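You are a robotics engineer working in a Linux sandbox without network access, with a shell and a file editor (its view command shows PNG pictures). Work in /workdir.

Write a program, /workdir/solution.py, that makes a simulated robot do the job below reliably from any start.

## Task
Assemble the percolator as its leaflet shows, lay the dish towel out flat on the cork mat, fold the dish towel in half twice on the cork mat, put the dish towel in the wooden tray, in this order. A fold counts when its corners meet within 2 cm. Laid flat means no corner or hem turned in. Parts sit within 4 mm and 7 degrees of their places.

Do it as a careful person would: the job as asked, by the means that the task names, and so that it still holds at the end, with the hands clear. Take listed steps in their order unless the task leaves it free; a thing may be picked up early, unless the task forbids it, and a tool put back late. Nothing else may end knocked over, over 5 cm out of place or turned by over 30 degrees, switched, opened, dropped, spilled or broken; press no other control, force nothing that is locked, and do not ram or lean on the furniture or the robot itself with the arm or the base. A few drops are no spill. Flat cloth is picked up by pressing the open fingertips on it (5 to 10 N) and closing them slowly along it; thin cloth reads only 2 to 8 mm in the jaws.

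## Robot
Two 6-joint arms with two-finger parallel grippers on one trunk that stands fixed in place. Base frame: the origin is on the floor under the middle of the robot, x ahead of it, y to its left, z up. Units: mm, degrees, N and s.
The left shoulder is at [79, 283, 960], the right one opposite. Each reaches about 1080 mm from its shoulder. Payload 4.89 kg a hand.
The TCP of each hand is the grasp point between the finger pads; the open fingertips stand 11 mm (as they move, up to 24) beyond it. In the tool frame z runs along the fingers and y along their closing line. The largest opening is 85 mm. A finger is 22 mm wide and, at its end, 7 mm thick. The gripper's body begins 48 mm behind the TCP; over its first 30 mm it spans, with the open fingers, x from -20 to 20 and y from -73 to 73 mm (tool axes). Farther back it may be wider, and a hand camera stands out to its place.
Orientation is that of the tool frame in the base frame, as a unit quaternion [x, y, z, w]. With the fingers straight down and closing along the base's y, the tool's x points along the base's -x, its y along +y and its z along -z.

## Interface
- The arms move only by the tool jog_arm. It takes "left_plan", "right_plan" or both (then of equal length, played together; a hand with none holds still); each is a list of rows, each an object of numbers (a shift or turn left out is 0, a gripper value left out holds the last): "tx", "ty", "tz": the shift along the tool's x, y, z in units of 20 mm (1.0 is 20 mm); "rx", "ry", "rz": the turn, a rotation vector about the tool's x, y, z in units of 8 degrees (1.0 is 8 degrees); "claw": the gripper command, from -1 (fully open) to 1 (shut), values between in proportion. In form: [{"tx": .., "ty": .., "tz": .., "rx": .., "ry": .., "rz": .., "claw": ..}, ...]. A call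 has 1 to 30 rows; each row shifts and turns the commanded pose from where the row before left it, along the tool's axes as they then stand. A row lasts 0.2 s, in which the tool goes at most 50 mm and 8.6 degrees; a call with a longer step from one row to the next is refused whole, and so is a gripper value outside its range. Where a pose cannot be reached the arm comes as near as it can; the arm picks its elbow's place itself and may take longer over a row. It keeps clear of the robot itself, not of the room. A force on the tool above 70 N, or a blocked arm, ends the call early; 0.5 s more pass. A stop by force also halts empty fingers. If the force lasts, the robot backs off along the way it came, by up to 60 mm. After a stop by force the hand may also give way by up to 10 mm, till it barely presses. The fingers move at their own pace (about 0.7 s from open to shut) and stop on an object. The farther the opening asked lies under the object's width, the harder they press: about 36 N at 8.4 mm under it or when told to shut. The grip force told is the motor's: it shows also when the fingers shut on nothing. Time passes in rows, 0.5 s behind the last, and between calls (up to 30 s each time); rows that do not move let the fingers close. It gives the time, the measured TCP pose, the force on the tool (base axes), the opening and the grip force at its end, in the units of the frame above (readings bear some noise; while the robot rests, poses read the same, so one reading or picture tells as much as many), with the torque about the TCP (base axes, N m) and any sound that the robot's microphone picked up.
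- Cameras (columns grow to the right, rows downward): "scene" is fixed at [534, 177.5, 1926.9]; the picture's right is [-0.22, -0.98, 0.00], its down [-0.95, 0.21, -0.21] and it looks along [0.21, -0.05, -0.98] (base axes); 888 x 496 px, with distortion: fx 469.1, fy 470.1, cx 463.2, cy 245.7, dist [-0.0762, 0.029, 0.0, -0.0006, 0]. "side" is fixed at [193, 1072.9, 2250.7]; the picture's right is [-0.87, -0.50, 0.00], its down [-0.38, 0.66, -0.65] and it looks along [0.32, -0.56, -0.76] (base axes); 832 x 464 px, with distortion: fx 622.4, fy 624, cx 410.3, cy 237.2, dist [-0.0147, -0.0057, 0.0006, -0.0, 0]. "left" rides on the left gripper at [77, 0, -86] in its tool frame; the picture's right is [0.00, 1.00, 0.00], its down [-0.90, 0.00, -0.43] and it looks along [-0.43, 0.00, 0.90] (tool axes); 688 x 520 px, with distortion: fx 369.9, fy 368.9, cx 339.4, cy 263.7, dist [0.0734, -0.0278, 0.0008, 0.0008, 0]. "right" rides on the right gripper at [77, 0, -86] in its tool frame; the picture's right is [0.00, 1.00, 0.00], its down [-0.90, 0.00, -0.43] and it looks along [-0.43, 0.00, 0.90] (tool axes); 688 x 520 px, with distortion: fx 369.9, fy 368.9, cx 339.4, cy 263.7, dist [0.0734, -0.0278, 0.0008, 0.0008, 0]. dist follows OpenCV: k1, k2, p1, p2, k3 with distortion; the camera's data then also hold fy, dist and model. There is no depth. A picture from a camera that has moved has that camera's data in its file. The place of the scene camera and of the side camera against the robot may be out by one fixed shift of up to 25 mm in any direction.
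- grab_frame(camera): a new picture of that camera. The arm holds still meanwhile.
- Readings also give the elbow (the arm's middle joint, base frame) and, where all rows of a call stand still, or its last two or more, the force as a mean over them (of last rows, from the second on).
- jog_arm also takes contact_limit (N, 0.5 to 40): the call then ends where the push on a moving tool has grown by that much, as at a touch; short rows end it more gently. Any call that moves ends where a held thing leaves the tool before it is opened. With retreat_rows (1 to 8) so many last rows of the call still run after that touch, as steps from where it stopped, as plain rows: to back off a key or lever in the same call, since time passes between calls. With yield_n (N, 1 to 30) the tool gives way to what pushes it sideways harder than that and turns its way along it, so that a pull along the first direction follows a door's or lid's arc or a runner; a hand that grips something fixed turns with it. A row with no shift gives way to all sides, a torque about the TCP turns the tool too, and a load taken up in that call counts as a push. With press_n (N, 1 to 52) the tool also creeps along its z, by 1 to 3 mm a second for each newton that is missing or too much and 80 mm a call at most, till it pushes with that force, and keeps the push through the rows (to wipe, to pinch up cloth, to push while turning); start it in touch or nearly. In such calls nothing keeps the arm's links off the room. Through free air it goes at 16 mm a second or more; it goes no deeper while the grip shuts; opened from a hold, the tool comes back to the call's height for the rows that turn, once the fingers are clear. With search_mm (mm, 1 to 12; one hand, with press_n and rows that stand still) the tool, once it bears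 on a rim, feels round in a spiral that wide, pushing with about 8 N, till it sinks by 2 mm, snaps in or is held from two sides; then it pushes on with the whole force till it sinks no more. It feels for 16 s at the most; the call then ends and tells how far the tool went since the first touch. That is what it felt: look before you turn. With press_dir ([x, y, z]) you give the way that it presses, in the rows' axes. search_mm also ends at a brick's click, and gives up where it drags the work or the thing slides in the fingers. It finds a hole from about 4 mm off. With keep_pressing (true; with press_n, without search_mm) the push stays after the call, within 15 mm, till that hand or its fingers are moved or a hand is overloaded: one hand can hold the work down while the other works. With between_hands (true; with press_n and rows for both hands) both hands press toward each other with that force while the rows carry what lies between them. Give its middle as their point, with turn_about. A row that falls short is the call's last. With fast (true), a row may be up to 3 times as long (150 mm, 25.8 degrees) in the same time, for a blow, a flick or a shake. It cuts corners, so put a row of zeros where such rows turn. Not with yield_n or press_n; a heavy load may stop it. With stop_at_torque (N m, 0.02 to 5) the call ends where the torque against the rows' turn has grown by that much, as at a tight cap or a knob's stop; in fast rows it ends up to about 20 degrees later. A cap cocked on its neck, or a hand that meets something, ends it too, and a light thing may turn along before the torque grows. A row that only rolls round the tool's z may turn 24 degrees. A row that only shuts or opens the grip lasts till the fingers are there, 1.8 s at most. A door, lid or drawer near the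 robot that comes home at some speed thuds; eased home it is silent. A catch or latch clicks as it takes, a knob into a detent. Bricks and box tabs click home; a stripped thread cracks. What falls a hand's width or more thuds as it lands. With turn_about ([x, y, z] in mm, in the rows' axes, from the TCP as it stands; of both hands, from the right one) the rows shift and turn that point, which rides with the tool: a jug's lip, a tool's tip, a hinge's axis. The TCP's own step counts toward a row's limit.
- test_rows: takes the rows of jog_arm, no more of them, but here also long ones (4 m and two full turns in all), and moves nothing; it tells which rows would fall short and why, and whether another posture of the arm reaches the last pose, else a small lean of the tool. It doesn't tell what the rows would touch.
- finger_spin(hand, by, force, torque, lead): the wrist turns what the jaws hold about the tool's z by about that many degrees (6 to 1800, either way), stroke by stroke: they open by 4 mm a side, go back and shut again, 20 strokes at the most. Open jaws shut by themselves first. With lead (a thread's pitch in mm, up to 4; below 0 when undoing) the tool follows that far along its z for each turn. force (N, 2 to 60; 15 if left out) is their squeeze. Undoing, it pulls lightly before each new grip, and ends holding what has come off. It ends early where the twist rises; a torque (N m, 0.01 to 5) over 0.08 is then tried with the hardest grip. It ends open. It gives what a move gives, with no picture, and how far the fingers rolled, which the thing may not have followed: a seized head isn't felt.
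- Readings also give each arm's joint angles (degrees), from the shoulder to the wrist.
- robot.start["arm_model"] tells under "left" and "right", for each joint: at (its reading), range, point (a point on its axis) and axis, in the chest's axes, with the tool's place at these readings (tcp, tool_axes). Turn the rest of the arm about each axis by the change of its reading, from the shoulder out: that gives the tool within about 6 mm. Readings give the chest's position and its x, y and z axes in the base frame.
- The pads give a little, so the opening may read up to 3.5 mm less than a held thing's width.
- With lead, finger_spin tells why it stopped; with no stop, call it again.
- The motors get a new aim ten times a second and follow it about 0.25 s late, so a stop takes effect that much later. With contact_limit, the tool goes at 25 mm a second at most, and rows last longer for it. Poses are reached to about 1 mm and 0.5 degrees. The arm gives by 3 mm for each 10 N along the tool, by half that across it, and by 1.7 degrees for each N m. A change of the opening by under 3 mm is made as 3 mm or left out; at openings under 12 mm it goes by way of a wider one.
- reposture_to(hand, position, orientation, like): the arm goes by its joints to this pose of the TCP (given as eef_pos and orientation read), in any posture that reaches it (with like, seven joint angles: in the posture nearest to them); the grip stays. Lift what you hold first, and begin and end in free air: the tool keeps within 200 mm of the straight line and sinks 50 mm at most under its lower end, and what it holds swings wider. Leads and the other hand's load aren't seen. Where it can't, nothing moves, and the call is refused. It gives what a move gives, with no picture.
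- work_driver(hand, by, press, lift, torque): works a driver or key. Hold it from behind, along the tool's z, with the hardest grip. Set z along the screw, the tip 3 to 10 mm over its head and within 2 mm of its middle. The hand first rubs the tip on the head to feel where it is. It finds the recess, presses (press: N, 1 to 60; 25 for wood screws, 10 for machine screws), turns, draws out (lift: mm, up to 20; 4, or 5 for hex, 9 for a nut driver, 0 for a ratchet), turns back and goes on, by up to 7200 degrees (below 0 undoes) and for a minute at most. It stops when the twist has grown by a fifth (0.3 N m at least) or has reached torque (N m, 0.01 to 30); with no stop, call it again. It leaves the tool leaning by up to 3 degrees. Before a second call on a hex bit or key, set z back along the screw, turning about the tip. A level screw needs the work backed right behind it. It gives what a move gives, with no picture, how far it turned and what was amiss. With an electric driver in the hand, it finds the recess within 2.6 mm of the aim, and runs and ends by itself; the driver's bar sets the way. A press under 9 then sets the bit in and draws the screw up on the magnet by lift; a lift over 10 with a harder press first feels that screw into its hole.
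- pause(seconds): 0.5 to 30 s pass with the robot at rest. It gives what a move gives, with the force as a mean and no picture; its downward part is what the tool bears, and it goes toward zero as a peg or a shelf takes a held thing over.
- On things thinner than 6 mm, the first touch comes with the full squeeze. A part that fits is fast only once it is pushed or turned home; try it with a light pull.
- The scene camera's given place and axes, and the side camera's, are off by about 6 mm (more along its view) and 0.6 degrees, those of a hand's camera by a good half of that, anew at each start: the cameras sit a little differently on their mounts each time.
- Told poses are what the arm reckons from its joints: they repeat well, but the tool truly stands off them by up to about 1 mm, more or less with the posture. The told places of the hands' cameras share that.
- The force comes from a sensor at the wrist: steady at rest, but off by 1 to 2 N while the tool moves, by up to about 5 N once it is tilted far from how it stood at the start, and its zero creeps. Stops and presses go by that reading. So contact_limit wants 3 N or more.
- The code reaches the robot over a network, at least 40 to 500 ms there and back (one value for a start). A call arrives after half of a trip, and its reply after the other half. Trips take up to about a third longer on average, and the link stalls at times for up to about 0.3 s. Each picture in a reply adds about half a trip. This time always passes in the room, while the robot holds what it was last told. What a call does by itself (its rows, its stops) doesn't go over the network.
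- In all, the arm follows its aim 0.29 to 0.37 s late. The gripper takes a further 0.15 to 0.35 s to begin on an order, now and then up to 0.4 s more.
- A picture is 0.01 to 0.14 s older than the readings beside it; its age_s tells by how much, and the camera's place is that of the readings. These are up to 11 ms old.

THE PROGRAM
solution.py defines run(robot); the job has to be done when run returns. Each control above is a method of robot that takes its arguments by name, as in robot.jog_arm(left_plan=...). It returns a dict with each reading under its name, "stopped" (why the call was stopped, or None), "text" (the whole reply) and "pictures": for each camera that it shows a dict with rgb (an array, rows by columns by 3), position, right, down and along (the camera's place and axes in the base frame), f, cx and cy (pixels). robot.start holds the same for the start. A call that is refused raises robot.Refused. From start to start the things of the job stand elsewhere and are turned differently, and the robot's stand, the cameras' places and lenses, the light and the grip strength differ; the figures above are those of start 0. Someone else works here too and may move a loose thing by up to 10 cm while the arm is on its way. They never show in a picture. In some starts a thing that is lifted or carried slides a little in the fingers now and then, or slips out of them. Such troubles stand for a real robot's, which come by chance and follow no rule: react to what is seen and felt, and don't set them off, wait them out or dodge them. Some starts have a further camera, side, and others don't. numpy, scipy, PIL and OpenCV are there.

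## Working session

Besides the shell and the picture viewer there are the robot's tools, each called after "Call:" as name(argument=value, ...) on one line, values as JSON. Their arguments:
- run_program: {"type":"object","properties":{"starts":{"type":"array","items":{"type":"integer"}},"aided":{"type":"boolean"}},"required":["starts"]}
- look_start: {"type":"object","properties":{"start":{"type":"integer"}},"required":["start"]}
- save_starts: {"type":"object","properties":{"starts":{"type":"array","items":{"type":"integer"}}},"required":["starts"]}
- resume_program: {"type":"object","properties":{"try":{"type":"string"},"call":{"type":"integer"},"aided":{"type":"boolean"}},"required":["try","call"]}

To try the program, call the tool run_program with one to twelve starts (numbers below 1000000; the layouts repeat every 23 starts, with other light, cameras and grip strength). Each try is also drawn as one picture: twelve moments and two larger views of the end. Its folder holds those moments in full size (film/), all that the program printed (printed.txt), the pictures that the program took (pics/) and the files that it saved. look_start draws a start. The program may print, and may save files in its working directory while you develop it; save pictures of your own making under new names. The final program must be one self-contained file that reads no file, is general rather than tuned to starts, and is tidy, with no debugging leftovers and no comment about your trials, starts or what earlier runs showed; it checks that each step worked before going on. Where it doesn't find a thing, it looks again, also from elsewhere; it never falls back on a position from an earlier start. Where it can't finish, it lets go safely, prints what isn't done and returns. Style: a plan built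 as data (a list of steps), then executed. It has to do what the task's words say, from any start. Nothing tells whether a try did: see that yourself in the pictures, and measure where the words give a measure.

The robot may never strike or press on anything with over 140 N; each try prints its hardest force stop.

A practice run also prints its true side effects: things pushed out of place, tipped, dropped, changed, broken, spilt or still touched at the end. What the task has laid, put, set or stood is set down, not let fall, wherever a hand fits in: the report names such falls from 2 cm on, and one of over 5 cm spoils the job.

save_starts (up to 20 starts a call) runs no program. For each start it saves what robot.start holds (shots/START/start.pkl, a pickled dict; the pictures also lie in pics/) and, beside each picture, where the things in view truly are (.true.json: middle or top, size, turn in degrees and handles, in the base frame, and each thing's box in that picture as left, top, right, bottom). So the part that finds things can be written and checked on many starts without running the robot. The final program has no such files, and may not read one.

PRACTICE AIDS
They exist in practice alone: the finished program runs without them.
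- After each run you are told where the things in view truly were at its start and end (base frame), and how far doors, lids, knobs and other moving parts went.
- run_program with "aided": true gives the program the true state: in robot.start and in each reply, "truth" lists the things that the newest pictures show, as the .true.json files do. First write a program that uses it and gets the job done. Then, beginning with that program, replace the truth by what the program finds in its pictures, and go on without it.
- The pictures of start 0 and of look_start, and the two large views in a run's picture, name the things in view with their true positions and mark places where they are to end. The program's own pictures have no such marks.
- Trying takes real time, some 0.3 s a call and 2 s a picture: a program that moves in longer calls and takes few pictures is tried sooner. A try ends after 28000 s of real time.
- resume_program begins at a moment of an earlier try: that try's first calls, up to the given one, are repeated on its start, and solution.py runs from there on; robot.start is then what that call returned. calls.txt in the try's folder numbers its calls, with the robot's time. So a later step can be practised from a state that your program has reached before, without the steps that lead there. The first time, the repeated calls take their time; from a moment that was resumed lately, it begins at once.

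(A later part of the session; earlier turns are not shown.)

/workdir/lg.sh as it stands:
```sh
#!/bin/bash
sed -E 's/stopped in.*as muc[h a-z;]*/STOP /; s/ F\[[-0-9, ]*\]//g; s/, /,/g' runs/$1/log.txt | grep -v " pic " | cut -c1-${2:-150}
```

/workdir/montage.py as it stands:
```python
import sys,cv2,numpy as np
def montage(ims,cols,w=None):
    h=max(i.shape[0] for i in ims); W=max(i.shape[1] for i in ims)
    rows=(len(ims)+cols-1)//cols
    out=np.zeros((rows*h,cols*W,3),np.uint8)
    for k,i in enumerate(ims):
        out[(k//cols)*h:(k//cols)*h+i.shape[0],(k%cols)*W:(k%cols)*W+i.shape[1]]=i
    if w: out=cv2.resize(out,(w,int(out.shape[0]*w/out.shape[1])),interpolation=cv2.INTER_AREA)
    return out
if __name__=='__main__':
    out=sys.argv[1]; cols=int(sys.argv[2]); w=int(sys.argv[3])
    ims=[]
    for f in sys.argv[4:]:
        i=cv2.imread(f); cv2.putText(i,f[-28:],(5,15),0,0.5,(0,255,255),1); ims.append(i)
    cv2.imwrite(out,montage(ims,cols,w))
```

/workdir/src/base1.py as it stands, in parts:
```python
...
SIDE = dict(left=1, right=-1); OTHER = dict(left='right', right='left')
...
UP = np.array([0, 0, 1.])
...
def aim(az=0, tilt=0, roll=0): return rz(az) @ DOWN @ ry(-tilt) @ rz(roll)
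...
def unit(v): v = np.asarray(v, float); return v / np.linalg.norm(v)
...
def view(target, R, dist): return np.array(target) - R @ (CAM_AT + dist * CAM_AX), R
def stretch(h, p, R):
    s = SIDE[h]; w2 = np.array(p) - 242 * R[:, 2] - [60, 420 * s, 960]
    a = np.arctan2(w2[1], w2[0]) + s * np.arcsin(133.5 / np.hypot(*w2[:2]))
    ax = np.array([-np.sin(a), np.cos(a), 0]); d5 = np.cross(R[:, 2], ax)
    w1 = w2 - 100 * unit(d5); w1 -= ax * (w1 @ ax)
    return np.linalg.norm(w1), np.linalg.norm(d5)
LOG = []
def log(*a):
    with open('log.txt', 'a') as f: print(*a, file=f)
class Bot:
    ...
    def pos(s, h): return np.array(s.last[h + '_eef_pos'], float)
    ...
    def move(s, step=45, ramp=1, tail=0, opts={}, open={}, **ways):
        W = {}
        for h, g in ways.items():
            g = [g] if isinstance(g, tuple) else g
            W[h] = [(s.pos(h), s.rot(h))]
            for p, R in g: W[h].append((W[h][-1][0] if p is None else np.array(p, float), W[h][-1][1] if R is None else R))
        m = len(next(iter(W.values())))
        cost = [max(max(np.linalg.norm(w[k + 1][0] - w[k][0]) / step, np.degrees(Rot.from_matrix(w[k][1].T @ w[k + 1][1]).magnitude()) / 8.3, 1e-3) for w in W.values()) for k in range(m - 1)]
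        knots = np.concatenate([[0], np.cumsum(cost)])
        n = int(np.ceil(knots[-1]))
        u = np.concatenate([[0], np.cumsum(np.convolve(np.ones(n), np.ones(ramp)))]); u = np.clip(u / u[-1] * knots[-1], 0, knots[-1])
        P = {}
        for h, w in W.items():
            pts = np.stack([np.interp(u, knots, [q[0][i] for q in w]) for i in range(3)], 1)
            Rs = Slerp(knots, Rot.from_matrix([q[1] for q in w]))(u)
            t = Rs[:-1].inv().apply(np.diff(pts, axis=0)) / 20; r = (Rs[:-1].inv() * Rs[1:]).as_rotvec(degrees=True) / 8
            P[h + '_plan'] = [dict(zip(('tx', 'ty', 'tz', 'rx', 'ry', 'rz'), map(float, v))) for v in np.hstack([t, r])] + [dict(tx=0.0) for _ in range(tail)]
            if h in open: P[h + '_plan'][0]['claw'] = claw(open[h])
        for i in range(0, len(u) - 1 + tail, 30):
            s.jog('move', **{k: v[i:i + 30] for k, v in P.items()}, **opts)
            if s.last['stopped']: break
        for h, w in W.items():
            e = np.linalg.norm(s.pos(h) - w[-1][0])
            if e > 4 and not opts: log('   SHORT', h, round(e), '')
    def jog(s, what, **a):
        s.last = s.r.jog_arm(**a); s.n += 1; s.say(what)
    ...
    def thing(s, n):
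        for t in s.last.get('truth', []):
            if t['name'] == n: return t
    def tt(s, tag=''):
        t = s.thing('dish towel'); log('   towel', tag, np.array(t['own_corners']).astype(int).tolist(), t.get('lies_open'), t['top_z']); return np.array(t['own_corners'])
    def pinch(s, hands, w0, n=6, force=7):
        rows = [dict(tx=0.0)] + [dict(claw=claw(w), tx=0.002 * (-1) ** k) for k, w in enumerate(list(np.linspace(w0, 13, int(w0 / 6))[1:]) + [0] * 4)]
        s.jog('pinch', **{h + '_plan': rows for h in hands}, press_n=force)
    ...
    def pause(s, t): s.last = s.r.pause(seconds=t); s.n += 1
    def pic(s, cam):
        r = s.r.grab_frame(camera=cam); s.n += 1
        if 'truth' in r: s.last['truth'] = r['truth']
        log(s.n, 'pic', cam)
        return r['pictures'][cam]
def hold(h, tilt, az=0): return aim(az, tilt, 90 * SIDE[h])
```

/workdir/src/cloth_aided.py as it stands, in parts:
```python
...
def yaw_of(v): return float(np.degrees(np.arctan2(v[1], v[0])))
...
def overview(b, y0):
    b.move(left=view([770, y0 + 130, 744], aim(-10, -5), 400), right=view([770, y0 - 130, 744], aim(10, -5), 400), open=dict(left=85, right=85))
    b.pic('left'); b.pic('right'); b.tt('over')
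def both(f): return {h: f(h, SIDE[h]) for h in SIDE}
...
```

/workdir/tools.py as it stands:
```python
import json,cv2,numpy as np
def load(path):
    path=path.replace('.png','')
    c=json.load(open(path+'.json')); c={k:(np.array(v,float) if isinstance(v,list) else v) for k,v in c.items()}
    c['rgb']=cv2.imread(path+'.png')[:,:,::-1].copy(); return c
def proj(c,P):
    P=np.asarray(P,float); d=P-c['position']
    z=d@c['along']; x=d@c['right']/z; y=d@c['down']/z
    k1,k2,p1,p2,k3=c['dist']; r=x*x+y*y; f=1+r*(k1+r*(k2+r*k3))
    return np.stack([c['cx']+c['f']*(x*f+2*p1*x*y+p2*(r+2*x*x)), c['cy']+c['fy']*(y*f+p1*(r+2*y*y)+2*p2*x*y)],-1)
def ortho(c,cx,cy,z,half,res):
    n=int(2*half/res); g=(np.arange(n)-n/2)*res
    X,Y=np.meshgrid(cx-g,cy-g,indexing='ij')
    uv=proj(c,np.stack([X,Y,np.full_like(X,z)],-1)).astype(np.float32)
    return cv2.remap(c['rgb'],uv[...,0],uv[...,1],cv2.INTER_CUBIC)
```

```bash
cd /workdir; sed -n '78,92p' runs/011_start3/calls.txt | tr '\n' ';'; python3 - <<'E'
import json,glob,numpy as np
for n in range(23):
    T={}
    for f in glob.glob(f'shots/{n}/pics/*.true.json'):
        d=json.load(open(f)); d=d if isinstance(d,list) else d.get('things',d)
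        for t in d: T[t['name']]=t
    my=T['cork mat']['top'][1]
    def c(k):
        for kk,v in T.items():
            if k in kk: return f"{v['centre'][0]:.0f},{v['centre'][1]-my:.0f}"+(f" yaw{v['yaw']:.0f}" if k=='coffee pot' else '')
    print(n,int(my),*[f'{k[-4:]}:{c(k)} |' for k in('coffee pot','stem','basket','spreader','lid','towel')])
E
cat > src/e8.py <<'E'
def dirv(a): return np.array([np.cos(np.radians(a)), np.sin(np.radians(a)), 0])
def lean(R, toward, deg):
    """lean the tool so that its wrist moves along 'toward'"""
    return Rot.from_rotvec(np.cross(UP, unit(toward)) * deg, degrees=True).as_matrix() @ R
def pair(c, ang, sep, z, toward=None, tilt=0):
    out = {}
    for h, s in SIDE.items():
        R = hold(h, 0, ang - 90)
        if tilt: R = lean(R, toward, tilt)
        p = np.array([c[0], c[1], z]) + s * sep / 2 * dirv(ang)
        out[h] = (p, R)
    return out
def seq(*ps): return {h: [p[h] for p in ps] for h in SIDE}
def fold(b, c, ang, sep, half, ang2, go, centre, w0=40):
    b.move(**pair(c, ang, sep, 830), open=dict(left=w0, right=w0), step=40)
    for h in SIDE: log('stretch', h, stretch(h, *pair(c, ang, sep, 830)[h]))
    b.pic('left'); b.pic('right')
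    b.move(**pair(c, ang, sep, 770.5))
    b.pinch(list(SIDE), w0, force=8); b.tt('pinched'); b.pic('left'); b.pic('right')
    top = 744 + half + 40
    d = dirv(go); start = np.array([centre[0], centre[1], 0]) - d * half / 2
    c1 = np.array([c[0] - 20, c[1]])
    b.move(**seq(pair(c1, ang, sep + 1, 744 + half * .6), pair(c1 - [25, 0], (ang * 3 + ang2) / 4, sep + 1, top), pair((c1 + start[:2]) / 2 - [12, 0], (ang + ang2) / 2, sep + 1, top), pair(start - d * 15, ang2, sep + 1, top)), ramp=3, tail=2, step=30); b.tt('hang')
    b.move(**seq(pair(start + d * 25, ang2, sep + 1, 744 + half - 5, d, 10), pair(start + d * (half - 30), ang2, sep + 1, 790, d, 35), pair(start + d * half, ang2, sep + 1, 772, d, 40)), ramp=2, step=30)
    b.tt('laid'); b.pic('left'); b.pic('right')
    b.move(**both(lambda h, s: (b.pos(h) + [0, 0, 5], None)), open=dict(left=24, right=24), tail=2); b.tt('opened')
    b.move(**both(lambda h, s: [(b.pos(h) + d * 25 + [0, 0, 10], None), (b.pos(h) + d * 40 + [0, 0, 70], None)]))
def run(robot):
    b = Bot(robot); y0 = 30
    b.pause(0.5)
    C = b.tt(); c = C.mean(0)
    e = unit((C[C[:, 0] > c[0]].mean(0) - C[C[:, 0] < c[0]].mean(0)) * [1, 1, 0]); ang = yaw_of(e)
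    b.move(**seq(pair([720, y0], 90, 340, 950), pair([750, y0], 45, 300, 930), pair(c, ang, 225, 860)))
    fold(b, c, ang, 225, 205, 45, 135, [800, y0])
    overview(b, y0)
    C = b.tt(); m = C.mean(0); u = C @ dirv(45); e = unit((C[u > u.mean()].mean(0) - C[u < u.mean()].mean(0)) * [1, 1, 0]); ang = yaw_of(e) + 90
    c = m + dirv(ang) * 101
    b.move(**pair(c, ang, 220, 900))
    fold(b, c, ang, 160, 142, 90, 180, [760, y0 - 40], w0=50)
    overview(b, y0)
    C = b.tt(); m = C.mean(0); e = unit((C[C[:, 1] > m[1] - 1].mean(0) - m) * [1, 1, 0])
    b.move(left=([560, y0 + 380, 1050], None), right=([700, y0 - 40, 900], aim(0)))
    t = b.thing('dish towel'); log(t)
    Q = np.array(t['corners'], float); near = Q[np.argsort(Q[:, 0])[:2]]; near = near[np.argsort(near[:, 1])]
    ang = yaw_of(near[1] - near[0]); n = dirv(ang + 90); w0 = 46
    g = np.array([*near.mean(0)[:2], 0]) - n * (w0 / 2 + 8)
    b.move(right=(g + [0, 0, 830], hold('right', 0, ang - 90)), open=dict(right=w0)); b.pic('right')
    b.move(right=(g + [0, 0, 774], None))
    b.pinch(['right'], w0, force=9); b.tt('pinched'); b.pic('right')
    b.move(right=[(g + [50, 0, 850], None), (g + [70, 0, 930], None)], ramp=2, step=30, tail=1); b.tt('hang'); b.pic('left')
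    ty = 40 - 423; d = dirv(-90)
    b.move(right=([790, ty + 85, 930], hold('right', 0, 90)), ramp=4, step=30, tail=2); b.tt('over tray'); b.pic('right')
    R = hold('right', 0, 90)
    b.move(right=[([790, ty + 50, 865], lean(R, d, 5)), ([790, ty - 30, 795], lean(R, d, 18)), ([790, ty - 50, 781], lean(R, d, 20))], ramp=2, step=25); b.tt('laid'); b.pic('right')
    b.move(right=(b.pos('right') + [0, 0, 6], None), open=dict(right=30), tail=2); b.tt('opened')
    b.move(right=(b.pos('right') + [0, -10, 70], None)); b.pic('right')
    b.move(right=view([790, ty, 746], aim(0, -5), 350), open=dict(right=85)); b.pic('right'); b.tt('end')
E
cat src/base1.py src/cloth_aided.py src/e8.py > solution.py
```

```text
78 125.3 s jog_arm;79 126.9 s jog_arm;80 127.1 s grab_frame;81 127.4 s grab_frame;82 128.6 s jog_arm;83 128.8 s grab_frame;84 129.1 s grab_frame;85 132.1 s jog_arm;86 132.3 s grab_frame;87 132.6 s grab_frame;88 135.6 s jog_arm;89 135.8 s grab_frame;90 136.1 s grab_frame;91 137.2 s jog_arm;92 147.9 s jog_arm;0 -10  pot:943,363 yaw-134 | stem:707,462 | sket:647,360 | ader:749,321 | lid:830,516 | owel:829,32 |
1 -10  pot:945,344 yaw3 | stem:669,429 | sket:661,331 | ader:808,324 | lid:780,461 | owel:820,-37 |
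2 40  pot:930,352 yaw65 | stem:697,515 | sket:672,410 | ader:793,358 | lid:833,520 | owel:831,54 |
3 40  pot:936,347 yaw5 | stem:652,381 | sket:737,494 | ader:745,344 | lid:851,470 | owel:794,-33 |
4 -10  pot:943,407 yaw62 | stem:687,492 | sket:695,338 | ader:787,333 | lid:802,446 | owel:849,-23 |
5 -10  pot:945,312 yaw-83 | stem:682,481 | sket:662,370 | ader:799,368 | lid:943,471 | owel:814,-54 |
6 90  pot:899,347 yaw-101 | stem:676,492 | sket:639,355 | ader:767,374 | lid:815,503 | owel:844,16 |
7 40  pot:907,360 yaw-8 | stem:657,494 | sket:661,384 | ader:770,326 | lid:815,537 | owel:846,76 |
8 90  pot:930,416 yaw98 | stem:640,469 | sket:625,338 | ader:761,357 | lid:767,517 | owel:803,-45 |
9 -10  pot:903,355 yaw-7 | stem:661,495 | sket:664,341 | ader:762,345 | lid:873,486 | owel:829,-65 |
10 -10  pot:936,408 yaw-148 | stem:664,473 | sket:772,544 | ader:678,358 | lid:789,427 | owel:833,65 |
11 -10  pot:918,447 yaw87 | stem:661,501 | sket:669,361 | ader:775,367 | lid:787,487 | owel:812,-25 |
12 -10  pot:929,349 yaw-35 | stem:627,500 | sket:677,367 | ader:771,359 | lid:807,522 | owel:825,-19 |
13 -10  pot:922,379 yaw-37 | stem:682,479 | sket:657,370 | ader:783,372 | lid:814,523 | owel:805,30 |
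14 -60  pot:891,374 yaw-15 | stem:723,505 | sket:633,367 | ader:730,404 | lid:833,498 | owel:849,-94 |
15 -10  pot:942,327 yaw-10 | stem:716,514 | sket:696,419 | ader:788,346 | lid:850,477 | owel:824,-41 |
16 -10  pot:918,332 yaw49 | stem:707,507 | sket:663,374 | ader:784,402 | lid:843,516 | owel:850,-39 |
17 90  pot:940,331 yaw-125 | stem:795,424 | sket:695,362 | ader:785,311 | lid:930,508 | owel:835,5 |
18 -10  pot:912,335 yaw146 | stem:668,356 | sket:670,500 | ader:762,371 | lid:814,501 | owel:777,-20 |
19 -110  pot:858,359 yaw108 | stem:668,436 | sket:675,342 | ader:774,519 | lid:889,526 | owel:772,-47 |
20 -110  pot:921,356 yaw171 | stem:646,368 | sket:693,529 | ader:791,373 | lid:823,509 | owel:843,-69 |
21 -10  pot:900,377 yaw-7 | stem:645,529 | sket:656,411 | ader:750,380 | lid:844,514 | owel:775,-53 |
22 -110  pot:882,339 yaw106 | stem:617,444 | sket:652,325 | ader:748,345 | lid:742,491 | owel:827,7 |
```

Call:
resume_program(try="011_start3", call=85, aided=true)

```text
start 3: the program ran to its end; ended at 231 s after 52 calls; force stops 0; side effects: none; picture: runs/012_start3/film.png
truly, at the start (base frame, mm): coffee pot middle [936.0, 387.0, 797.0], turned 5.0 degrees; pump stem middle [652.0, 421.0, 804.0], turned -82.0 degrees; coffee basket middle [737.0, 534.0, 758.0], turned 100.0 degrees; spreader plate middle [745.0, 384.0, 746.0], turned -94.0 degrees; coffee pot lid middle [851.0, 510.0, 759.0], turned 159.0 degrees; dish towel middle [794.0, 7.0, 770.0], its own corners [[665.0, 28.0, 749.0], [755.0, -4.0, 745.0], [913.0, 19.0, 745.0], [748.0, 23.0, 808.0]], 15% lying open; cork mat top [810.0, 40.0, 744.0], turned -90.0 degrees; wooden tray top [790.0, -383.0, 746.0], turned -90.0 degrees
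truly, at the end (base frame, mm): coffee pot middle [936.0, 387.0, 797.0], turned 5.0 degrees; pump stem middle [652.0, 421.0, 804.0], turned -82.0 degrees; coffee basket middle [737.0, 534.0, 758.0], turned 100.0 degrees; spreader plate middle [745.0, 384.0, 746.0], turned -94.0 degrees; coffee pot lid middle [851.0, 510.0, 759.0], turned 159.0 degrees; dish towel middle [793.0, -297.0, 774.0], its own corners [[856.0, -238.0, 767.0], [814.0, -259.0, 744.0], [808.0, -282.0, 760.0], [896.0, -272.0, 777.0]], 18% lying open; cork mat top [810.0, 40.0, 744.0], turned -90.0 degrees; wooden tray top [790.0, -383.0, 746.0], turned -90.0 degrees; wooden tray middle [790.0, -383.0, 757.0], turned -90.0 degrees
```

```bash
cd /workdir; ./lg.sh 012_start3 190; ls runs/012_start3/pics/*.png | tr '\n' ' ' | sed 's#runs/012_start3/pics/##g'; cat > mp.py <<'E'
import cv2,glob,sys
from montage import montage
def m(run,names,n=4,w=1900,out='v/m.png'):
    ims=[]
    fs=sorted(glob.glob(f'runs/{run}/pics/*.png'))
    for k in names:
        f=fs[k]; i=cv2.imread(f)
        if 'left' in f or 'right' in f: i=i[::-1,::-1].copy()
        else: i=cv2.resize(i,(688,520))
        cv2.putText(i,f.split('/')[-1],(5,25),0,0.9,(0,255,255),2); ims.append(i)
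    cv2.imwrite(out,montage(ims,n,w))
if __name__=='__main__':
    m(sys.argv[1],[int(a) for a in sys.argv[4:]],int(sys.argv[2]),int(sys.argv[3]))
E
```

```text
   towel  [[921,-176,745],[636,-175,745],[620,234,746],[914,235,745]] 0.97 754.0
2 move r7 t 138.8  l:[886,30,861] w85.0 r:[660,30,860] w85.0
3 move r10 t 140.6  l:[886,29,829] w40.2 r:[660,29,830] w40.2
stretch left (np.float64(810.9357086537468),np.float64(1.0))
stretch right (np.float64(647.6787575831556),np.float64(1.0))
6 move r15 t 142.5  l:[886,30,772] w40.2 r:[660,29,770] w40.2
7 pinch r72 t 152.8  l:[886,30,769] w2.3 r:[661,30,770] w2.3
   towel pinched [[922,-159,745],[634,-157,745],[622,218,746],[914,219,745]] 0.89 760.0
10 move r103 t 156.5  l:[860,47,984] w2.3 r:[666,-28,985] w2.3
   SHORT left 105 
   SHORT right 172 
   towel hang [[890,61,767],[635,-35,773],[622,-31,769],[890,66,768]] 0.1 975.0
11 move r112 t 158.0  l:[890,52,966] w2.3 r:[725,-69,963] w2.3
   SHORT left 248 
   SHORT right 225 
   towel laid [[925,72,751],[701,-93,752],[684,-86,748],[916,79,752]] 0.1 956.0
14 move r132 t 161.1  l:[889,52,971] w24.6 r:[725,-69,968] w24.6
   towel opened [[913,69,745],[701,-77,745],[676,-89,745],[916,77,746]] 0.33 782.0
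15 move r137 t 163.6  l:[862,80,1041] w24.6 r:[696,-41,1038] w24.6
16 move r143 t 168.1  l:[700,172,1025] w85.0 r:[701,-112,1026] w85.0
   towel over [[913,69,745],[701,-77,745],[676,-89,745],[916,77,746]] 0.33 782.0
   towel  [[913,69,745],[701,-77,745],[676,-89,745],[916,77,746]] 0.33 782.0
19 move r152 t 172.3  l:[682,169,901] w85.0 r:[806,-13,900] w85.0
20 move r156 t 174.3  l:[698,144,830] w50.3 r:[790,12,830] w50.3
stretch left (np.float64(593.5153711430482),np.float64(1.0))
stretch right (np.float64(745.9044294432798),np.float64(1.0))
23 move r163 t 176.2  l:[699,144,770] w50.3 r:[789,13,771] w50.3
24 pinch r230 t 185.9  l:[699,144,768] w0.0 r:[790,12,770] w4.7
   towel pinched [[899,64,745],[707,-63,745],[679,-73,745],[899,73,745]] 0.28 780.0
27 move r265 t 190.8  l:[847,72,923] w0.0 r:[847,-90,922] w3.9
   SHORT right 4 
   towel hang [[907,-152,761],[776,-101,745],[800,-67,745],[886,-156,754]] 0.12 917.0
28 move r285 t 193.5  l:[688,71,773] w0.0 r:[689,-90,773] w3.9
   towel laid [[830,-158,745],[764,-102,745],[786,-64,745],[823,-190,745]] 0.18 795.0
31 move r298 t 195.7  l:[689,71,777] w24.2 r:[689,-90,776] w24.2
   towel opened [[839,-166,745],[764,-102,745],[786,-64,745],[828,-195,746]] 0.19 795.0
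32 move r302 t 197.0  l:[649,71,847] w24.2 r:[649,-90,847] w24.2
33 move r307 t 200.1  l:[698,172,1026] w85.0 r:[700,-111,1027] w85.0
   towel over [[839,-166,745],[764,-102,745],[786,-64,745],[828,-195,746]] 0.19 795.0
   towel  [[839,-166,745],[764,-102,745],[786,-64,745],[828,-195,746]] 0.19 795.0
36 move r314 t 203.0  l:[560,410,1050] w85.0 r:[700,-10,899] w85.0
{'name': 'dish towel','centre': [758.0,-108.0,763.0],'corners': [[713.0,-186.0,768.0],[828.0,-195.0,746.0],[826.0,-29.0,774.0],[701.0,-22.0,747.0]],'top_z': 795.0,'own_corners': [[839.0,-166
37 move r318 t 206.3  l:[560,410,1050] w85.0 r:[738,-102,830] w46.4
39 move r326 t 207.9  l:[560,410,1050] w85.0 r:[738,-102,775] w46.4
40 pinch r362 t 213.8  l:[560,410,1050] w85.0 r:[738,-102,775] w5.5
   towel pinched [[827,-165,745],[757,-103,744],[781,-69,745],[801,-212,746]] 0.17 789.0
42 move r383 t 216.6  l:[560,410,1050] w85.0 r:[808,-102,925] w3.9
   SHORT right 5 
   towel hang [[867,-142,844],[774,-146,745],[816,-130,787],[820,-183,822]] 0.13 928.0
44 move r408 t 220.4  l:[560,410,1050] w85.0 r:[791,-287,930] w3.5
   SHORT right 11 
   towel over tray [[834,-229,853],[807,-264,741],[814,-284,790],[872,-268,827]] 0.11 929.0
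46 move r418 t 222.0  l:[560,410,1050] w85.0 r:[790,-292,921] w3.5
   SHORT right 199 
   towel laid [[836,-234,843],[806,-264,741],[814,-287,785],[872,-274,818]] 0.11 920.0
48 move r429 t 223.7  l:[560,410,1050] w85.0 r:[791,-292,926] w29.6
   towel opened [[856,-238,767],[814,-259,744],[808,-282,760],[896,-272,777]] 0.18 815.0
49 move r431 t 225.2  l:[560,410,1050] w85.0 r:[791,-301,997] w29.6
51 move r438 t 230.6  l:[560,410,1050] w85.0 r:[737,-385,980] w85.0
   towel end [[856,-238,767],[814,-259,744],[808,-282,760],[896,-272,777]] 0.18 815.0
112_left.png 113_right.png 117_left.png 118_right.png 121_left.png 122_right.png 127_left.png 128_right.png 132_left.png 133_right.png 137_left.png 138_right.png 141_left.png 142_right.png 147_left.png 148_right.png 151_right.png 155_right.png 157_left.png 160_right.png 162_right.png 165_right.png 167_right.png 
```

```bash
cd /workdir; python3 - <<'E'
import pickle,numpy as np
s=pickle.load(open('shots/3/start.pkl','rb'))
print([k for k in s]); 
for h in ('left','right'):
    m=s['arm_model'][h]; print(h, m.keys() if isinstance(m,dict) else type(m))
    for k,v in m.items():
        if isinstance(v,list) and isinstance(v[0],dict):
            for j in v: print('  ',j)
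        else: print('  ',k,v)
    print(s[h+'_joint angles'], s[h+'_eef_pos'])
E
grep -n "test_rows" -r src | head -5; cat runs/00[345]_start0/printed.txt | head -30
```

```text
['stopped', 'text', 'time_s', 'left_eef_pos', 'left_orientation', 'left_ft_force', 'left_moment', 'left_width', 'left_grasp_force', 'left_joint angles', 'left_elbow', 'right_eef_pos', 'right_orientation', 'right_ft_force', 'right_moment', 'right_width', 'right_grasp_force', 'right_joint angles', 'right_elbow', 'chest position', 'chest axes', 'pictures', 'arm_model']
left dict_keys(['at', 'range', 'point', 'axis', 'slides', 'tcp', 'tool_axes'])
   at [-15.93, 2.79, 0.0, 93.06, 95.84, 89.98, -16.05]
   range [[-170.0, 170.0], [-95.0, 112.0], [0.0, 0.0], [2.0, 164.0], [-66.0, 273.0], [-170.0, 170.0], [-175.0, 175.0]]
   point [[60.0, 420.0, 0.0], [97.9, 287.3, 0.0], [97.9, 287.3, 0.0], [81.9, 419.0, 424.5], [456.8, 526.0, 384.5], [491.7, 403.9, 384.5], [587.8, 431.3, 284.5]]
   axis [[0.0, 0.0, -1.0], [-0.2745, 0.9616, 0.0], [0.0, 0.0, 0.0], [-0.2745, 0.9616, 0.0], [0.2745, -0.9616, 0.0], [0.9616, 0.2745, -0.0002], [0.0002, 0.0003, 1.0]]
   slides [False, False, False, False, False, False, False]
   tcp [587.8, 431.3, 142.5]
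   tool_axes [[-1.0, 0.002, 0.0002], [0.002, 1.0, -0.0003], [-0.0002, -0.0003, -1.0]]
[-15.9, 2.8, 0.0, 93.1, 95.8, 90.0, -16.0] [588.0, 430.9, 1102.7]
right dict_keys(['at', 'range', 'point', 'axis', 'slides', 'tcp', 'tool_axes'])
   at [21.44, 13.69, 0.0, 88.85, 102.61, 90.03, 21.41]
   range [[-170.0, 170.0], [-95.0, 112.0], [0.0, 0.0], [2.0, 164.0], [-66.0, 273.0], [-170.0, 170.0], [-175.0, 175.0]]
   point [[60.0, -420.0, 0.0], [9.6, -291.5, 0.0], [9.6, -291.5, 0.0], [151.1, -376.7, 412.9], [507.3, -236.9, 327.8], [460.9, -118.7, 327.8], [554.1, -82.1, 227.9]]
   axis [[0.0, 0.0, 1.0], [-0.3655, 0.9308, 0.0], [0.0, 0.0, 0.0], [-0.3655, 0.9308, 0.0], [0.3655, -0.9308, 0.0], [-0.9308, -0.3655, -0.0013], [0.0014, -0.0001, -1.0]]
   slides [False, False, False, False, False, False, False]
   tcp [554.3, -82.1, 85.9]
   tool_axes [[-1.0, -0.0005, -0.0014], [-0.0005, 1.0, -0.0001], [0.0014, -0.0001, -1.0]]
[21.4, 13.7, 0.0, 88.8, 102.6, 90.0, 21.4] [554.1, -82.4, 1045.9]
[{'name': 'coffee pot', 'centre': [943.0, 353.0, 797.0], 'size': [143.0, 86.0, 115.0], 'yaw': -134.0, 'tilt': 0, 'foot_top_z': [740.0, 855.0]}, {'name': 'pump stem', 'centre': [707.0, 452.0, 804.0], 'size': [74.0, 74.0, 128.0], 'yaw': -167.0, 'tilt': 0, 'foot_top_z': [740.0, 868.0]}, {'name': 'coffee basket', 'centre': [647.0, 350.0, 758.0], 'size': [58.0, 58.0, 36.0], 'yaw': 124.0, 'tilt': 0, 'foot_top_z': [740.0, 776.0]}, {'name': 'spreader plate', 'centre': [749.0, 311.0, 746.0], 'size': [58.0, 58.0, 12.0], 'yaw': 102.0, 'tilt': 0, 'foot_top_z': [740.0, 752.0]}, {'name': 'coffee pot lid', 'centre': [830.0, 506.0, 759.0], 'size': [90.0, 90.0, 39.0], 'yaw': 168.0, 'tilt': 0, 'foot_top_z': [740.0, 779.0]}, {'name': 'dish towel', 'centre': [829.0, 22.0, 765.0], 'corners': [[914.0, -83.0, 745.0], [949.0, -56.0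, 747.0], [726.0, 111.0, 750.0], [711.0, 49.0, 758.0]], 'top_z': 812.0, 'own_corners': [[726.0, 111.0, 750.0], [790.0, 33.0, 745.0], [949.0, -56.0, 747.0], [806.0, -34.0, 760.0]], 'lies_open': 0.2}, {'name': 'cork mat', 'top': [810.0, -10.0, 744.0], 'size': [560.0, 400.0], 'yaw': -90.0}, {'name': 'wooden tray', 'top': [790.0, -433.0, 746.0], 'size': [210.0, 270.0], 'yaw': -90.0}]
move real 1.9 t 2.1 stop None [] l:[699.5, 349.9, 1049.7] F[-0.3, 0.5, 0.2] w85.3 g0.2 r:[600.0, -350.2, 1049.7] F[1.4, 0.0, -0.4] w85.3 g0.0
time_s: 2.1
left_eef_pos: [699.5, 349.9, 1049.7]
left_orientation: [0.0, 1.0, 0.0, -0.001]
left_ft_force: [-0.3, 0.5, 0.2]
left_moment: [-0.1, -0.04, -0.01]
left_width: 85.3
left_grasp_force: 0.2
left_joint angles: [-5.8, 19.7, 0.0, 80.3, 100.0, 90.0, -5.8]
left_elbow: [203.0, 427.0, 1360.0]
right_eef_pos: [600.0, -350.2, 1049.7]
right_orientation: [0.0, 1.0, 0.001, 0.0]
right_ft_force: [1.4, 0.0, -0.4]
right_moment: [-0.01, 0.19, 0.0]
right_width: 85.3
right_grasp_force: 0.0
right_joint angles: [-6.9, 6.2, 0.0, 97.1, 103.4, 89.9, -6.9]
right_elbow: [107.1, -419.0, 1381.9]
left joints allow a turn about the tool's z of: [170.0, -180.0]
right joints allow a turn about the tool's z of: [180.0, -160.0]
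chest position: [0.2, -0.0, 959.9]
chest axes: [[1.0, -0.0002, -0.0001], [0.0002, 1.0, 0.0], [0.0001, 0.0, 1.0]]
dict_keys(['stopped', 'text', 'time_s', 'left_eef_pos', 'left_orientation', 'left_ft_force', 'left_moment', 'left_width', 'left_grasp_force', 'left_joint angles', 'left_elbow', 'right_eef_pos', 'right_orientation', 'right_ft_force', 'right_moment', 'right_width', 'right_grasp_force', 'right_joint angles', 'right_elbow', "left joints allow a turn about the tool's z of", "right joints allow a turn about the tool's z of", 'chest position', 'chest axes', 'truth', 'pictures'])
pic left 1.4
taken dict_keys(['stopped', 'text', 'taken', 'truth', 'pictures'])
move real 1.0 t 3.5 stop None [] l:[647.0, 350.7, 950.8] F[-0.1, -0.4, 0.5] w85.3 g0.1 r:[599.7, -349.6, 1050.0] F[1.0, 0.0, -0.1] w85.3 g0.0
move real 1.3 t 5.0 stop None [] l:[676.6, 349.7, 810.9] F[0.0, 0.4, 0.2] w85.3 g0.0 r:[599.6, -349.8, 1050.1] F[1.1, -0.8, 0.2] w85.3 g0.1
pic left 1.7
move real 1.2 t 6.7 stop None [] l:[647.5, 350.7, 949.5] F[0.1, 0.0, 0.1] w85.3 g0.1 r:[600.0, -349.4, 1049.8] F[0.6, -0.1, 1.0] w85.3 g0.1
```

```bash
cd /workdir; python3 - <<'E'
s=open('src/base1.py').read()
s=s.replace("LOG = []",'''def ease(h, p, R, most=804):
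    s = SIDE[h]; w2 = np.array(p) - 242 * R[:, 2] - [60, 420 * s, 960]
    out = unit([w2[0], w2[1], 0])
    for deg in range(0, 46):
        Q = Rot.from_rotvec(np.cross(out, UP) * deg, degrees=True).as_matrix() @ R
        if stretch(h, p, Q)[0] <= most: return Q
    return R
''')
s=s.replace("        m = len(next(iter(W.values())))","        for h in W: W[h][1:] = [(p, ease(h, p, R)) for p, R in W[h][1:]]\n        m = len(next(iter(W.values())))")
s=s.replace("            s.jog('move', **{k","            t = s.r.test_rows(**{k: v[i:i + 30] for k, v in P.items()}); s.n += 1\n            if s.n < 4 or 'short' in t['text']: log('TEST', {k: v for k, v in t.items() if k not in ('truth', 'pictures')})\n            s.jog('move', **{k")
open('src/base1.py','w').write(s)
s=open('src/e8.py').read()
s=s.replace("def fold(b, c, ang, sep, half, ang2, go, centre, w0=40):","def fold(b, c, ang, sep, half, ang2, go, centre, w0=40, t0=0):\n    back = dirv(ang + 180)")
s=s.replace("b.move(**pair(c, ang, sep, 830), open","b.move(**pair(c, ang, sep, 830, back, t0), open")
s=s.replace("b.move(**pair(c, ang, sep, 770.5))","b.move(**pair(c + back * 24 * np.sin(np.radians(t0)), ang, sep, 770.5 + t0 * .1, back, t0))")
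s=s.replace("pair(c1, ang, sep + 1, 744 + half * .6), pair(c1 - [25, 0], (ang * 3 + ang2) / 4, sep + 1, top), pair((c1 + start[:2]) / 2 - [12, 0], (ang + ang2) / 2, sep + 1, top), pair(start - d * 15, ang2, sep + 1, top))","pair(c1, ang, sep + 1, 744 + half * .6, back, t0), pair(c1 - [25, 0], ang, sep + 1, top, back, t0), pair((c1 + start[:2]) / 2 - [12, 0], (ang + ang2) / 2, sep + 1, top, d, 12), pair(start - d * 15, ang2, sep + 1, top, d, 25))")
s=s.replace("744 + half - 5, d, 10)","744 + half - 5, d, 25)")
s=s.replace("fold(b, c, ang, 225, 205, 45, 135, [800, y0])","fold(b, c, ang, 225, 205, 60, 150, [790, y0], t0=10)")
s=s.replace("u = C @ dirv(45)","u = C @ dirv(60)")
s=s.replace("hold('right', 0, ang - 90)), open","aim(ang - 90, 0, 90)), open")
s=s.replace("hold('right', 0, 90)","aim(0)")
open('src/e8.py','w').write(s)
E
cat src/base1.py src/cloth_aided.py src/e8.py > solution.py; python3 - <<'E'
import sys; sys.path.insert(0,'/workdir')
from solution import *
print(aim(0,0,90)[:,0], aim(0)[:,0], hold('left',0)[:,0])
for p in ([900,0,1000],[950,0,780]):
    Q=ease('left',p,aim()); print(Q[:,2], stretch('left',p,Q))
E
```

```text
[-2.22044605e-16  1.00000000e+00  0.00000000e+00] [-1.  0.  0.] [-2.22044605e-16  1.00000000e+00  0.00000000e+00]
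[ 0.2615052  -0.1307526  -0.95630476] (np.float64(799.9866285864049), np.float64(0.9989893785809058))
[ 0.29443004 -0.13894451 -0.94551858] (np.float64(800.9500643483775), np.float64(0.9988469536086833))
```

Call:
resume_program(try="011_start3", call=85, aided=true)

```text
start 3: the program ran to its end; ended at 242 s after 77 calls; force stops 0; side effects: none; picture: runs/013_start3/film.png
truly, at the start (base frame, mm): coffee pot middle [936.0, 387.0, 797.0], turned 5.0 degrees; pump stem middle [652.0, 421.0, 804.0], turned -82.0 degrees; coffee basket middle [737.0, 534.0, 758.0], turned 100.0 degrees; spreader plate middle [745.0, 384.0, 746.0], turned -94.0 degrees; coffee pot lid middle [851.0, 510.0, 759.0], turned 159.0 degrees; dish towel middle [794.0, 7.0, 770.0], its own corners [[665.0, 28.0, 749.0], [755.0, -4.0, 745.0], [913.0, 19.0, 745.0], [748.0, 23.0, 808.0]], 15% lying open; cork mat top [810.0, 40.0, 744.0], turned -90.0 degrees; wooden tray top [790.0, -383.0, 746.0], turned -90.0 degrees
truly, at the end (base frame, mm): coffee pot middle [936.0, 387.0, 797.0], turned 5.0 degrees; pump stem middle [652.0, 421.0, 804.0], turned -82.0 degrees; coffee basket middle [737.0, 534.0, 758.0], turned 100.0 degrees; spreader plate middle [745.0, 384.0, 746.0], turned -94.0 degrees; coffee pot lid middle [851.0, 510.0, 759.0], turned 159.0 degrees; dish towel middle [777.0, -310.0, 762.0], its own corners [[831.0, -295.0, 755.0], [823.0, -278.0, 777.0], [788.0, -270.0, 742.0], [708.0, -153.0, 748.0]], 29% lying open; cork mat top [810.0, 40.0, 744.0], turned -90.0 degrees; wooden tray top [790.0, -383.0, 746.0], turned -90.0 degrees; wooden tray middle [790.0, -383.0, 757.0], turned -90.0 degrees
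```

```bash
cd /workdir; ./lg.sh 013_start3 330
```

```text
   towel  [[921,-176,745],[636,-175,745],[620,234,746],[914,235,745]] 0.97 754.0
TEST {'stopped': None,'text': 'every row is in reach','every row is in reach': ''}
3 move r10 t 138.6  l:[885,30,861] w85.0 r:[661,30,860] w85.0
5 move r13 t 140.8  l:[886,29,830] w40.2 r:[660,30,830] w40.2
stretch left (np.float64(810.9357086537468),np.float64(1.0))
stretch right (np.float64(647.6787575831556),np.float64(1.0))
9 move r20 t 143.0  l:[881,30,772] w40.2 r:[656,30,771] w40.2
10 pinch r78 t 152.9  l:[882,29,770] w2.0 r:[658,30,771] w2.7
   towel pinched [[921,-160,745],[633,-157,745],[623,219,746],[916,217,745]] 0.89 760.0
14 move r121 t 158.8  l:[948,69,985] w2.0 r:[835,-128,984] w2.3
   SHORT left 4 
   SHORT right 6 
   towel hang [[987,78,772],[831,-153,773],[822,-159,769],[954,94,772]] 0.07 978.0
16 move r143 t 162.4  l:[756,179,773] w2.0 r:[644,-16,772] w2.3
   towel laid [[954,104,746],[811,-143,749],[802,-151,746],[949,106,745]] 0.5 768.0
20 move r157 t 164.8  l:[756,179,778] w24.2 r:[644,-16,778] w23.8
   towel opened [[955,104,746],[811,-143,749],[802,-151,746],[949,106,745]] 0.51 757.0
22 move r163 t 166.3  l:[722,199,848] w24.2 r:[609,4,846] w23.8
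24 move r169 t 170.1  l:[700,172,1026] w85.0 r:[700,-113,1027] w85.0
   towel over [[955,104,746],[811,-143,749],[802,-151,746],[949,106,745]] 0.51 756.0
   towel  [[955,104,746],[811,-143,749],[802,-151,746],[949,106,745]] 0.51 756.0
28 move r176 t 175.3  l:[697,85,900] w84.6 r:[888,-26,900] w85.0
30 move r180 t 177.5  l:[722,69,830] w49.9 r:[861,-10,830] w50.3
stretch left (np.float64(647.281984936467),np.float64(0.9999999999999999))
stretch right (np.float64(797.6056730171239),np.float64(0.9999999999999998))
34 move r185 t 179.7  l:[723,70,770] w49.9 r:[861,-10,770] w50.3
35 pinch r285 t 191.2  l:[723,69,770] w4.3 r:[862,-10,770] w10.9
   towel pinched [[943,91,746],[821,-126,748],[812,-134,745],[938,92,745]] 0.44 766.0
39 move r340 t 196.5  l:[847,71,920] w3.9 r:[846,-90,922] w9.8
   SHORT left 6 
   SHORT right 4 
   towel hang [[860,-120,773],[863,-110,788],[763,-22,745],[889,32,746]] 0.14 916.0
41 move r366 t 199.4  l:[689,71,772] w3.9 r:[689,-90,772] w7.4
   towel laid [[832,-117,745],[807,-111,745],[741,-20,745],[885,23,745]] 0.28 780.0
45 move r380 t 201.7  l:[689,71,777] w24.2 r:[690,-90,777] w23.8
   towel opened [[833,-117,745],[807,-111,745],[741,-19,745],[885,23,745]] 0.28 780.0
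47 move r386 t 203.2  l:[648,71,846] w24.2 r:[650,-90,847] w23.8
49 move r391 t 206.6  l:[700,172,1027] w85.0 r:[700,-112,1026] w85.0
   towel over [[833,-117,745],[807,-111,745],[741,-20,745],[885,23,745]] 0.29 780.0
   towel  [[833,-117,745],[807,-111,745],[741,-20,745],[885,23,745]] 0.29 780.0
53 move r398 t 209.9  l:[560,410,1050] w85.0 r:[700,-10,900] w85.0
{'name': 'dish towel','centre': [772.0,4.0,757.0],'corners': [[833.0,-117.0,745.0],[829.0,113.0,761.0],[692.0,86.0,758.0],[679.0,-109.0,750.0]],'top_z': 780.0,'own_corners': [[833.0,-117.0,745.0],[807.0,-111.0,745.0],[741.0,-20.0,745.0],[885.0,23.0,745.0]],'lies_open': 0.29}
55 move r402 t 213.4  l:[560,410,1050] w85.0 r:[717,-14,830] w46.0
58 move r409 t 215.2  l:[560,410,1050] w85.0 r:[717,-14,775] w46.0
59 pinch r448 t 224.9  l:[560,410,1050] w85.0 r:[718,-13,771] w5.5
   towel pinched [[814,-118,745],[791,-112,745],[724,-18,744],[871,16,745]] 0.27 783.0
62 move r467 t 227.9  l:[560,410,1050] w85.0 r:[786,-13,924] w2.0
   SHORT right 6 
   towel hang [[792,-83,789],[742,-88,745],[728,-15,747],[879,22,746]] 0.15 915.0
65 move r495 t 232.7  l:[560,410,1050] w85.0 r:[791,-298,930] w2.0
   towel over tray [[810,-228,801],[821,-241,768],[795,-228,746],[735,-87,745]] 0.21 920.0
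68 move r518 t 236.1  l:[560,410,1050] w85.0 r:[790,-432,780] w2.0
   towel laid [[824,-293,760],[823,-278,777],[788,-270,741],[708,-153,749]] 0.29 797.0
71 move r531 t 238.1  l:[560,410,1050] w85.0 r:[790,-432,787] w30.0
   towel opened [[829,-293,754],[823,-278,777],[788,-270,742],[708,-153,747]] 0.29 796.0
73 move r539 t 239.6  l:[560,410,1050] w85.0 r:[790,-442,857] w30.0
76 move r543 t 241.8  l:[560,410,1050] w85.0 r:[737,-384,982] w85.0
   towel end [[831,-295,755],[823,-278,777],[788,-270,742],[708,-153,748]] 0.29 796.0
```

```bash
cd /workdir; ls runs/013_start3/pics/*.png | wc -l; python3 mp.py 013_start3 4 1800 4 5 6 7 8 9 10 11 12 13 14 15
```

```text
23
```

View /workdir/v/m.png

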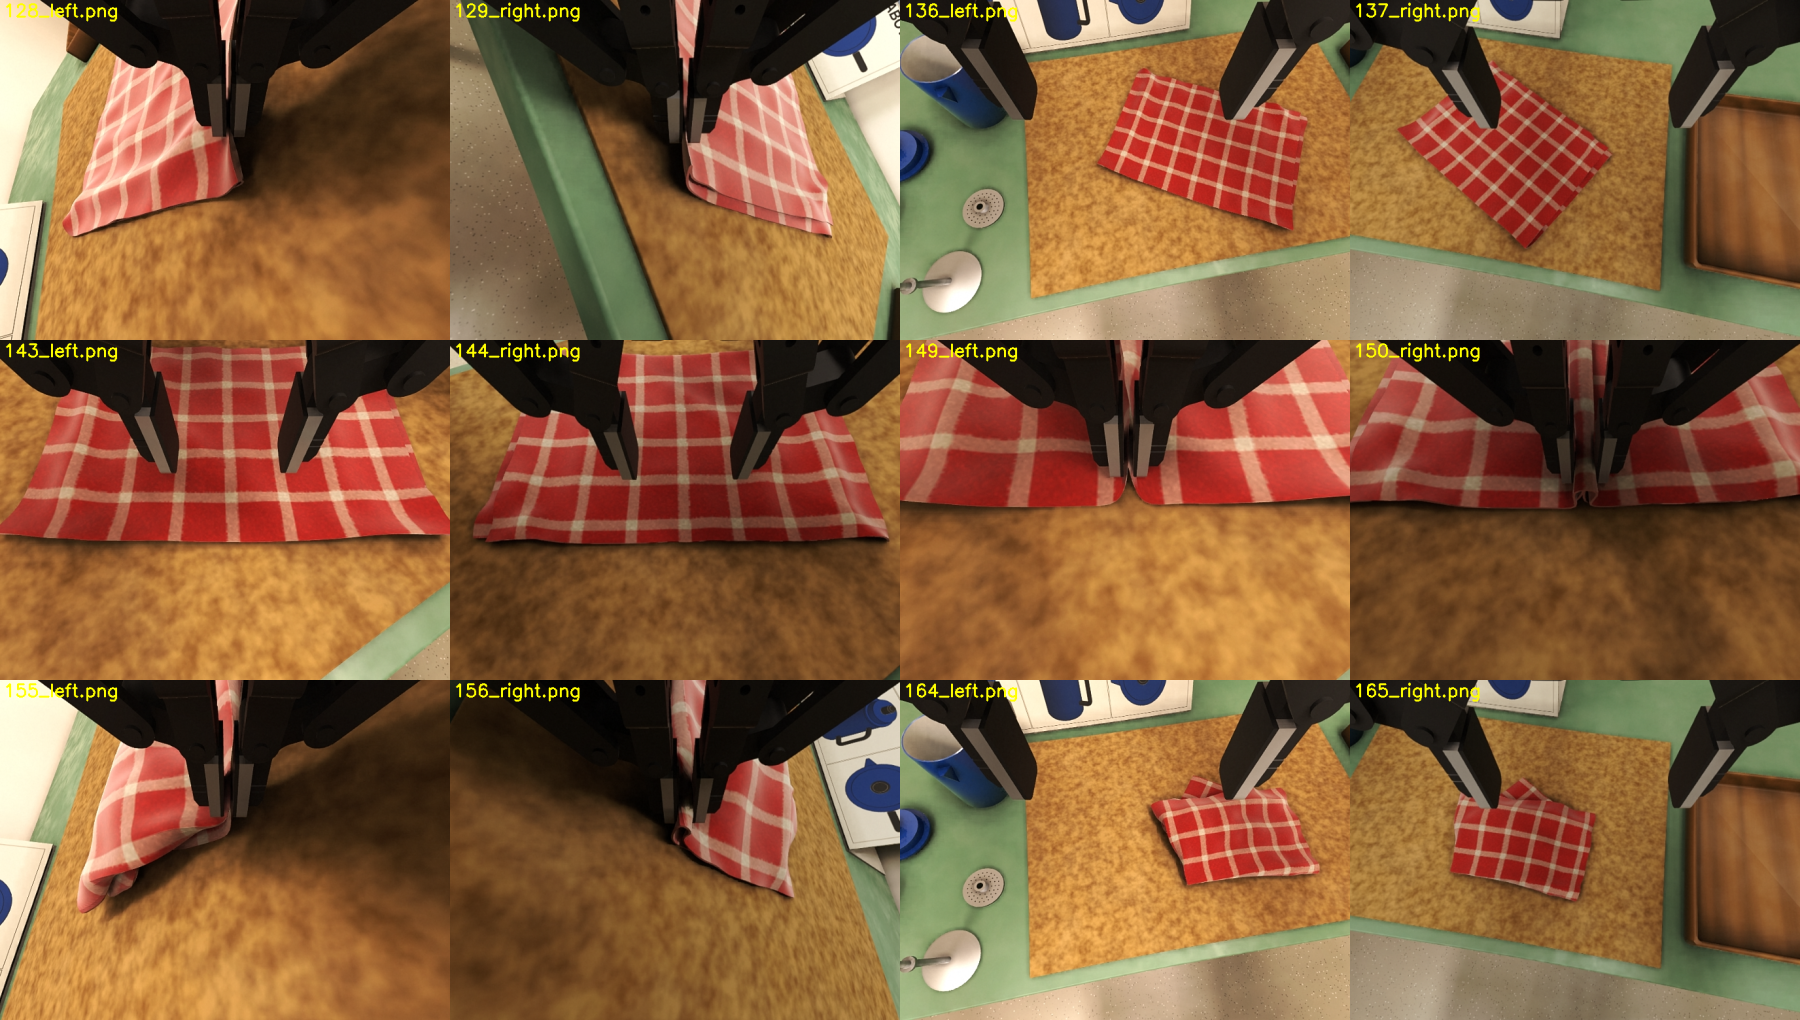

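```bash
cd /workdir; python3 - <<'E'
from tools import *
L=load('runs/011_start3/pics/107_left.png'); R=load('runs/011_start3/pics/108_right.png')
a=ortho(L,770,30,745,250,0.55); b=ortho(R,770,30,745,250,0.55)
cv2.imwrite('v/m.png',np.hstack([a,b])[100:-100,:,::-1])
E
```

```text
(no output)
```

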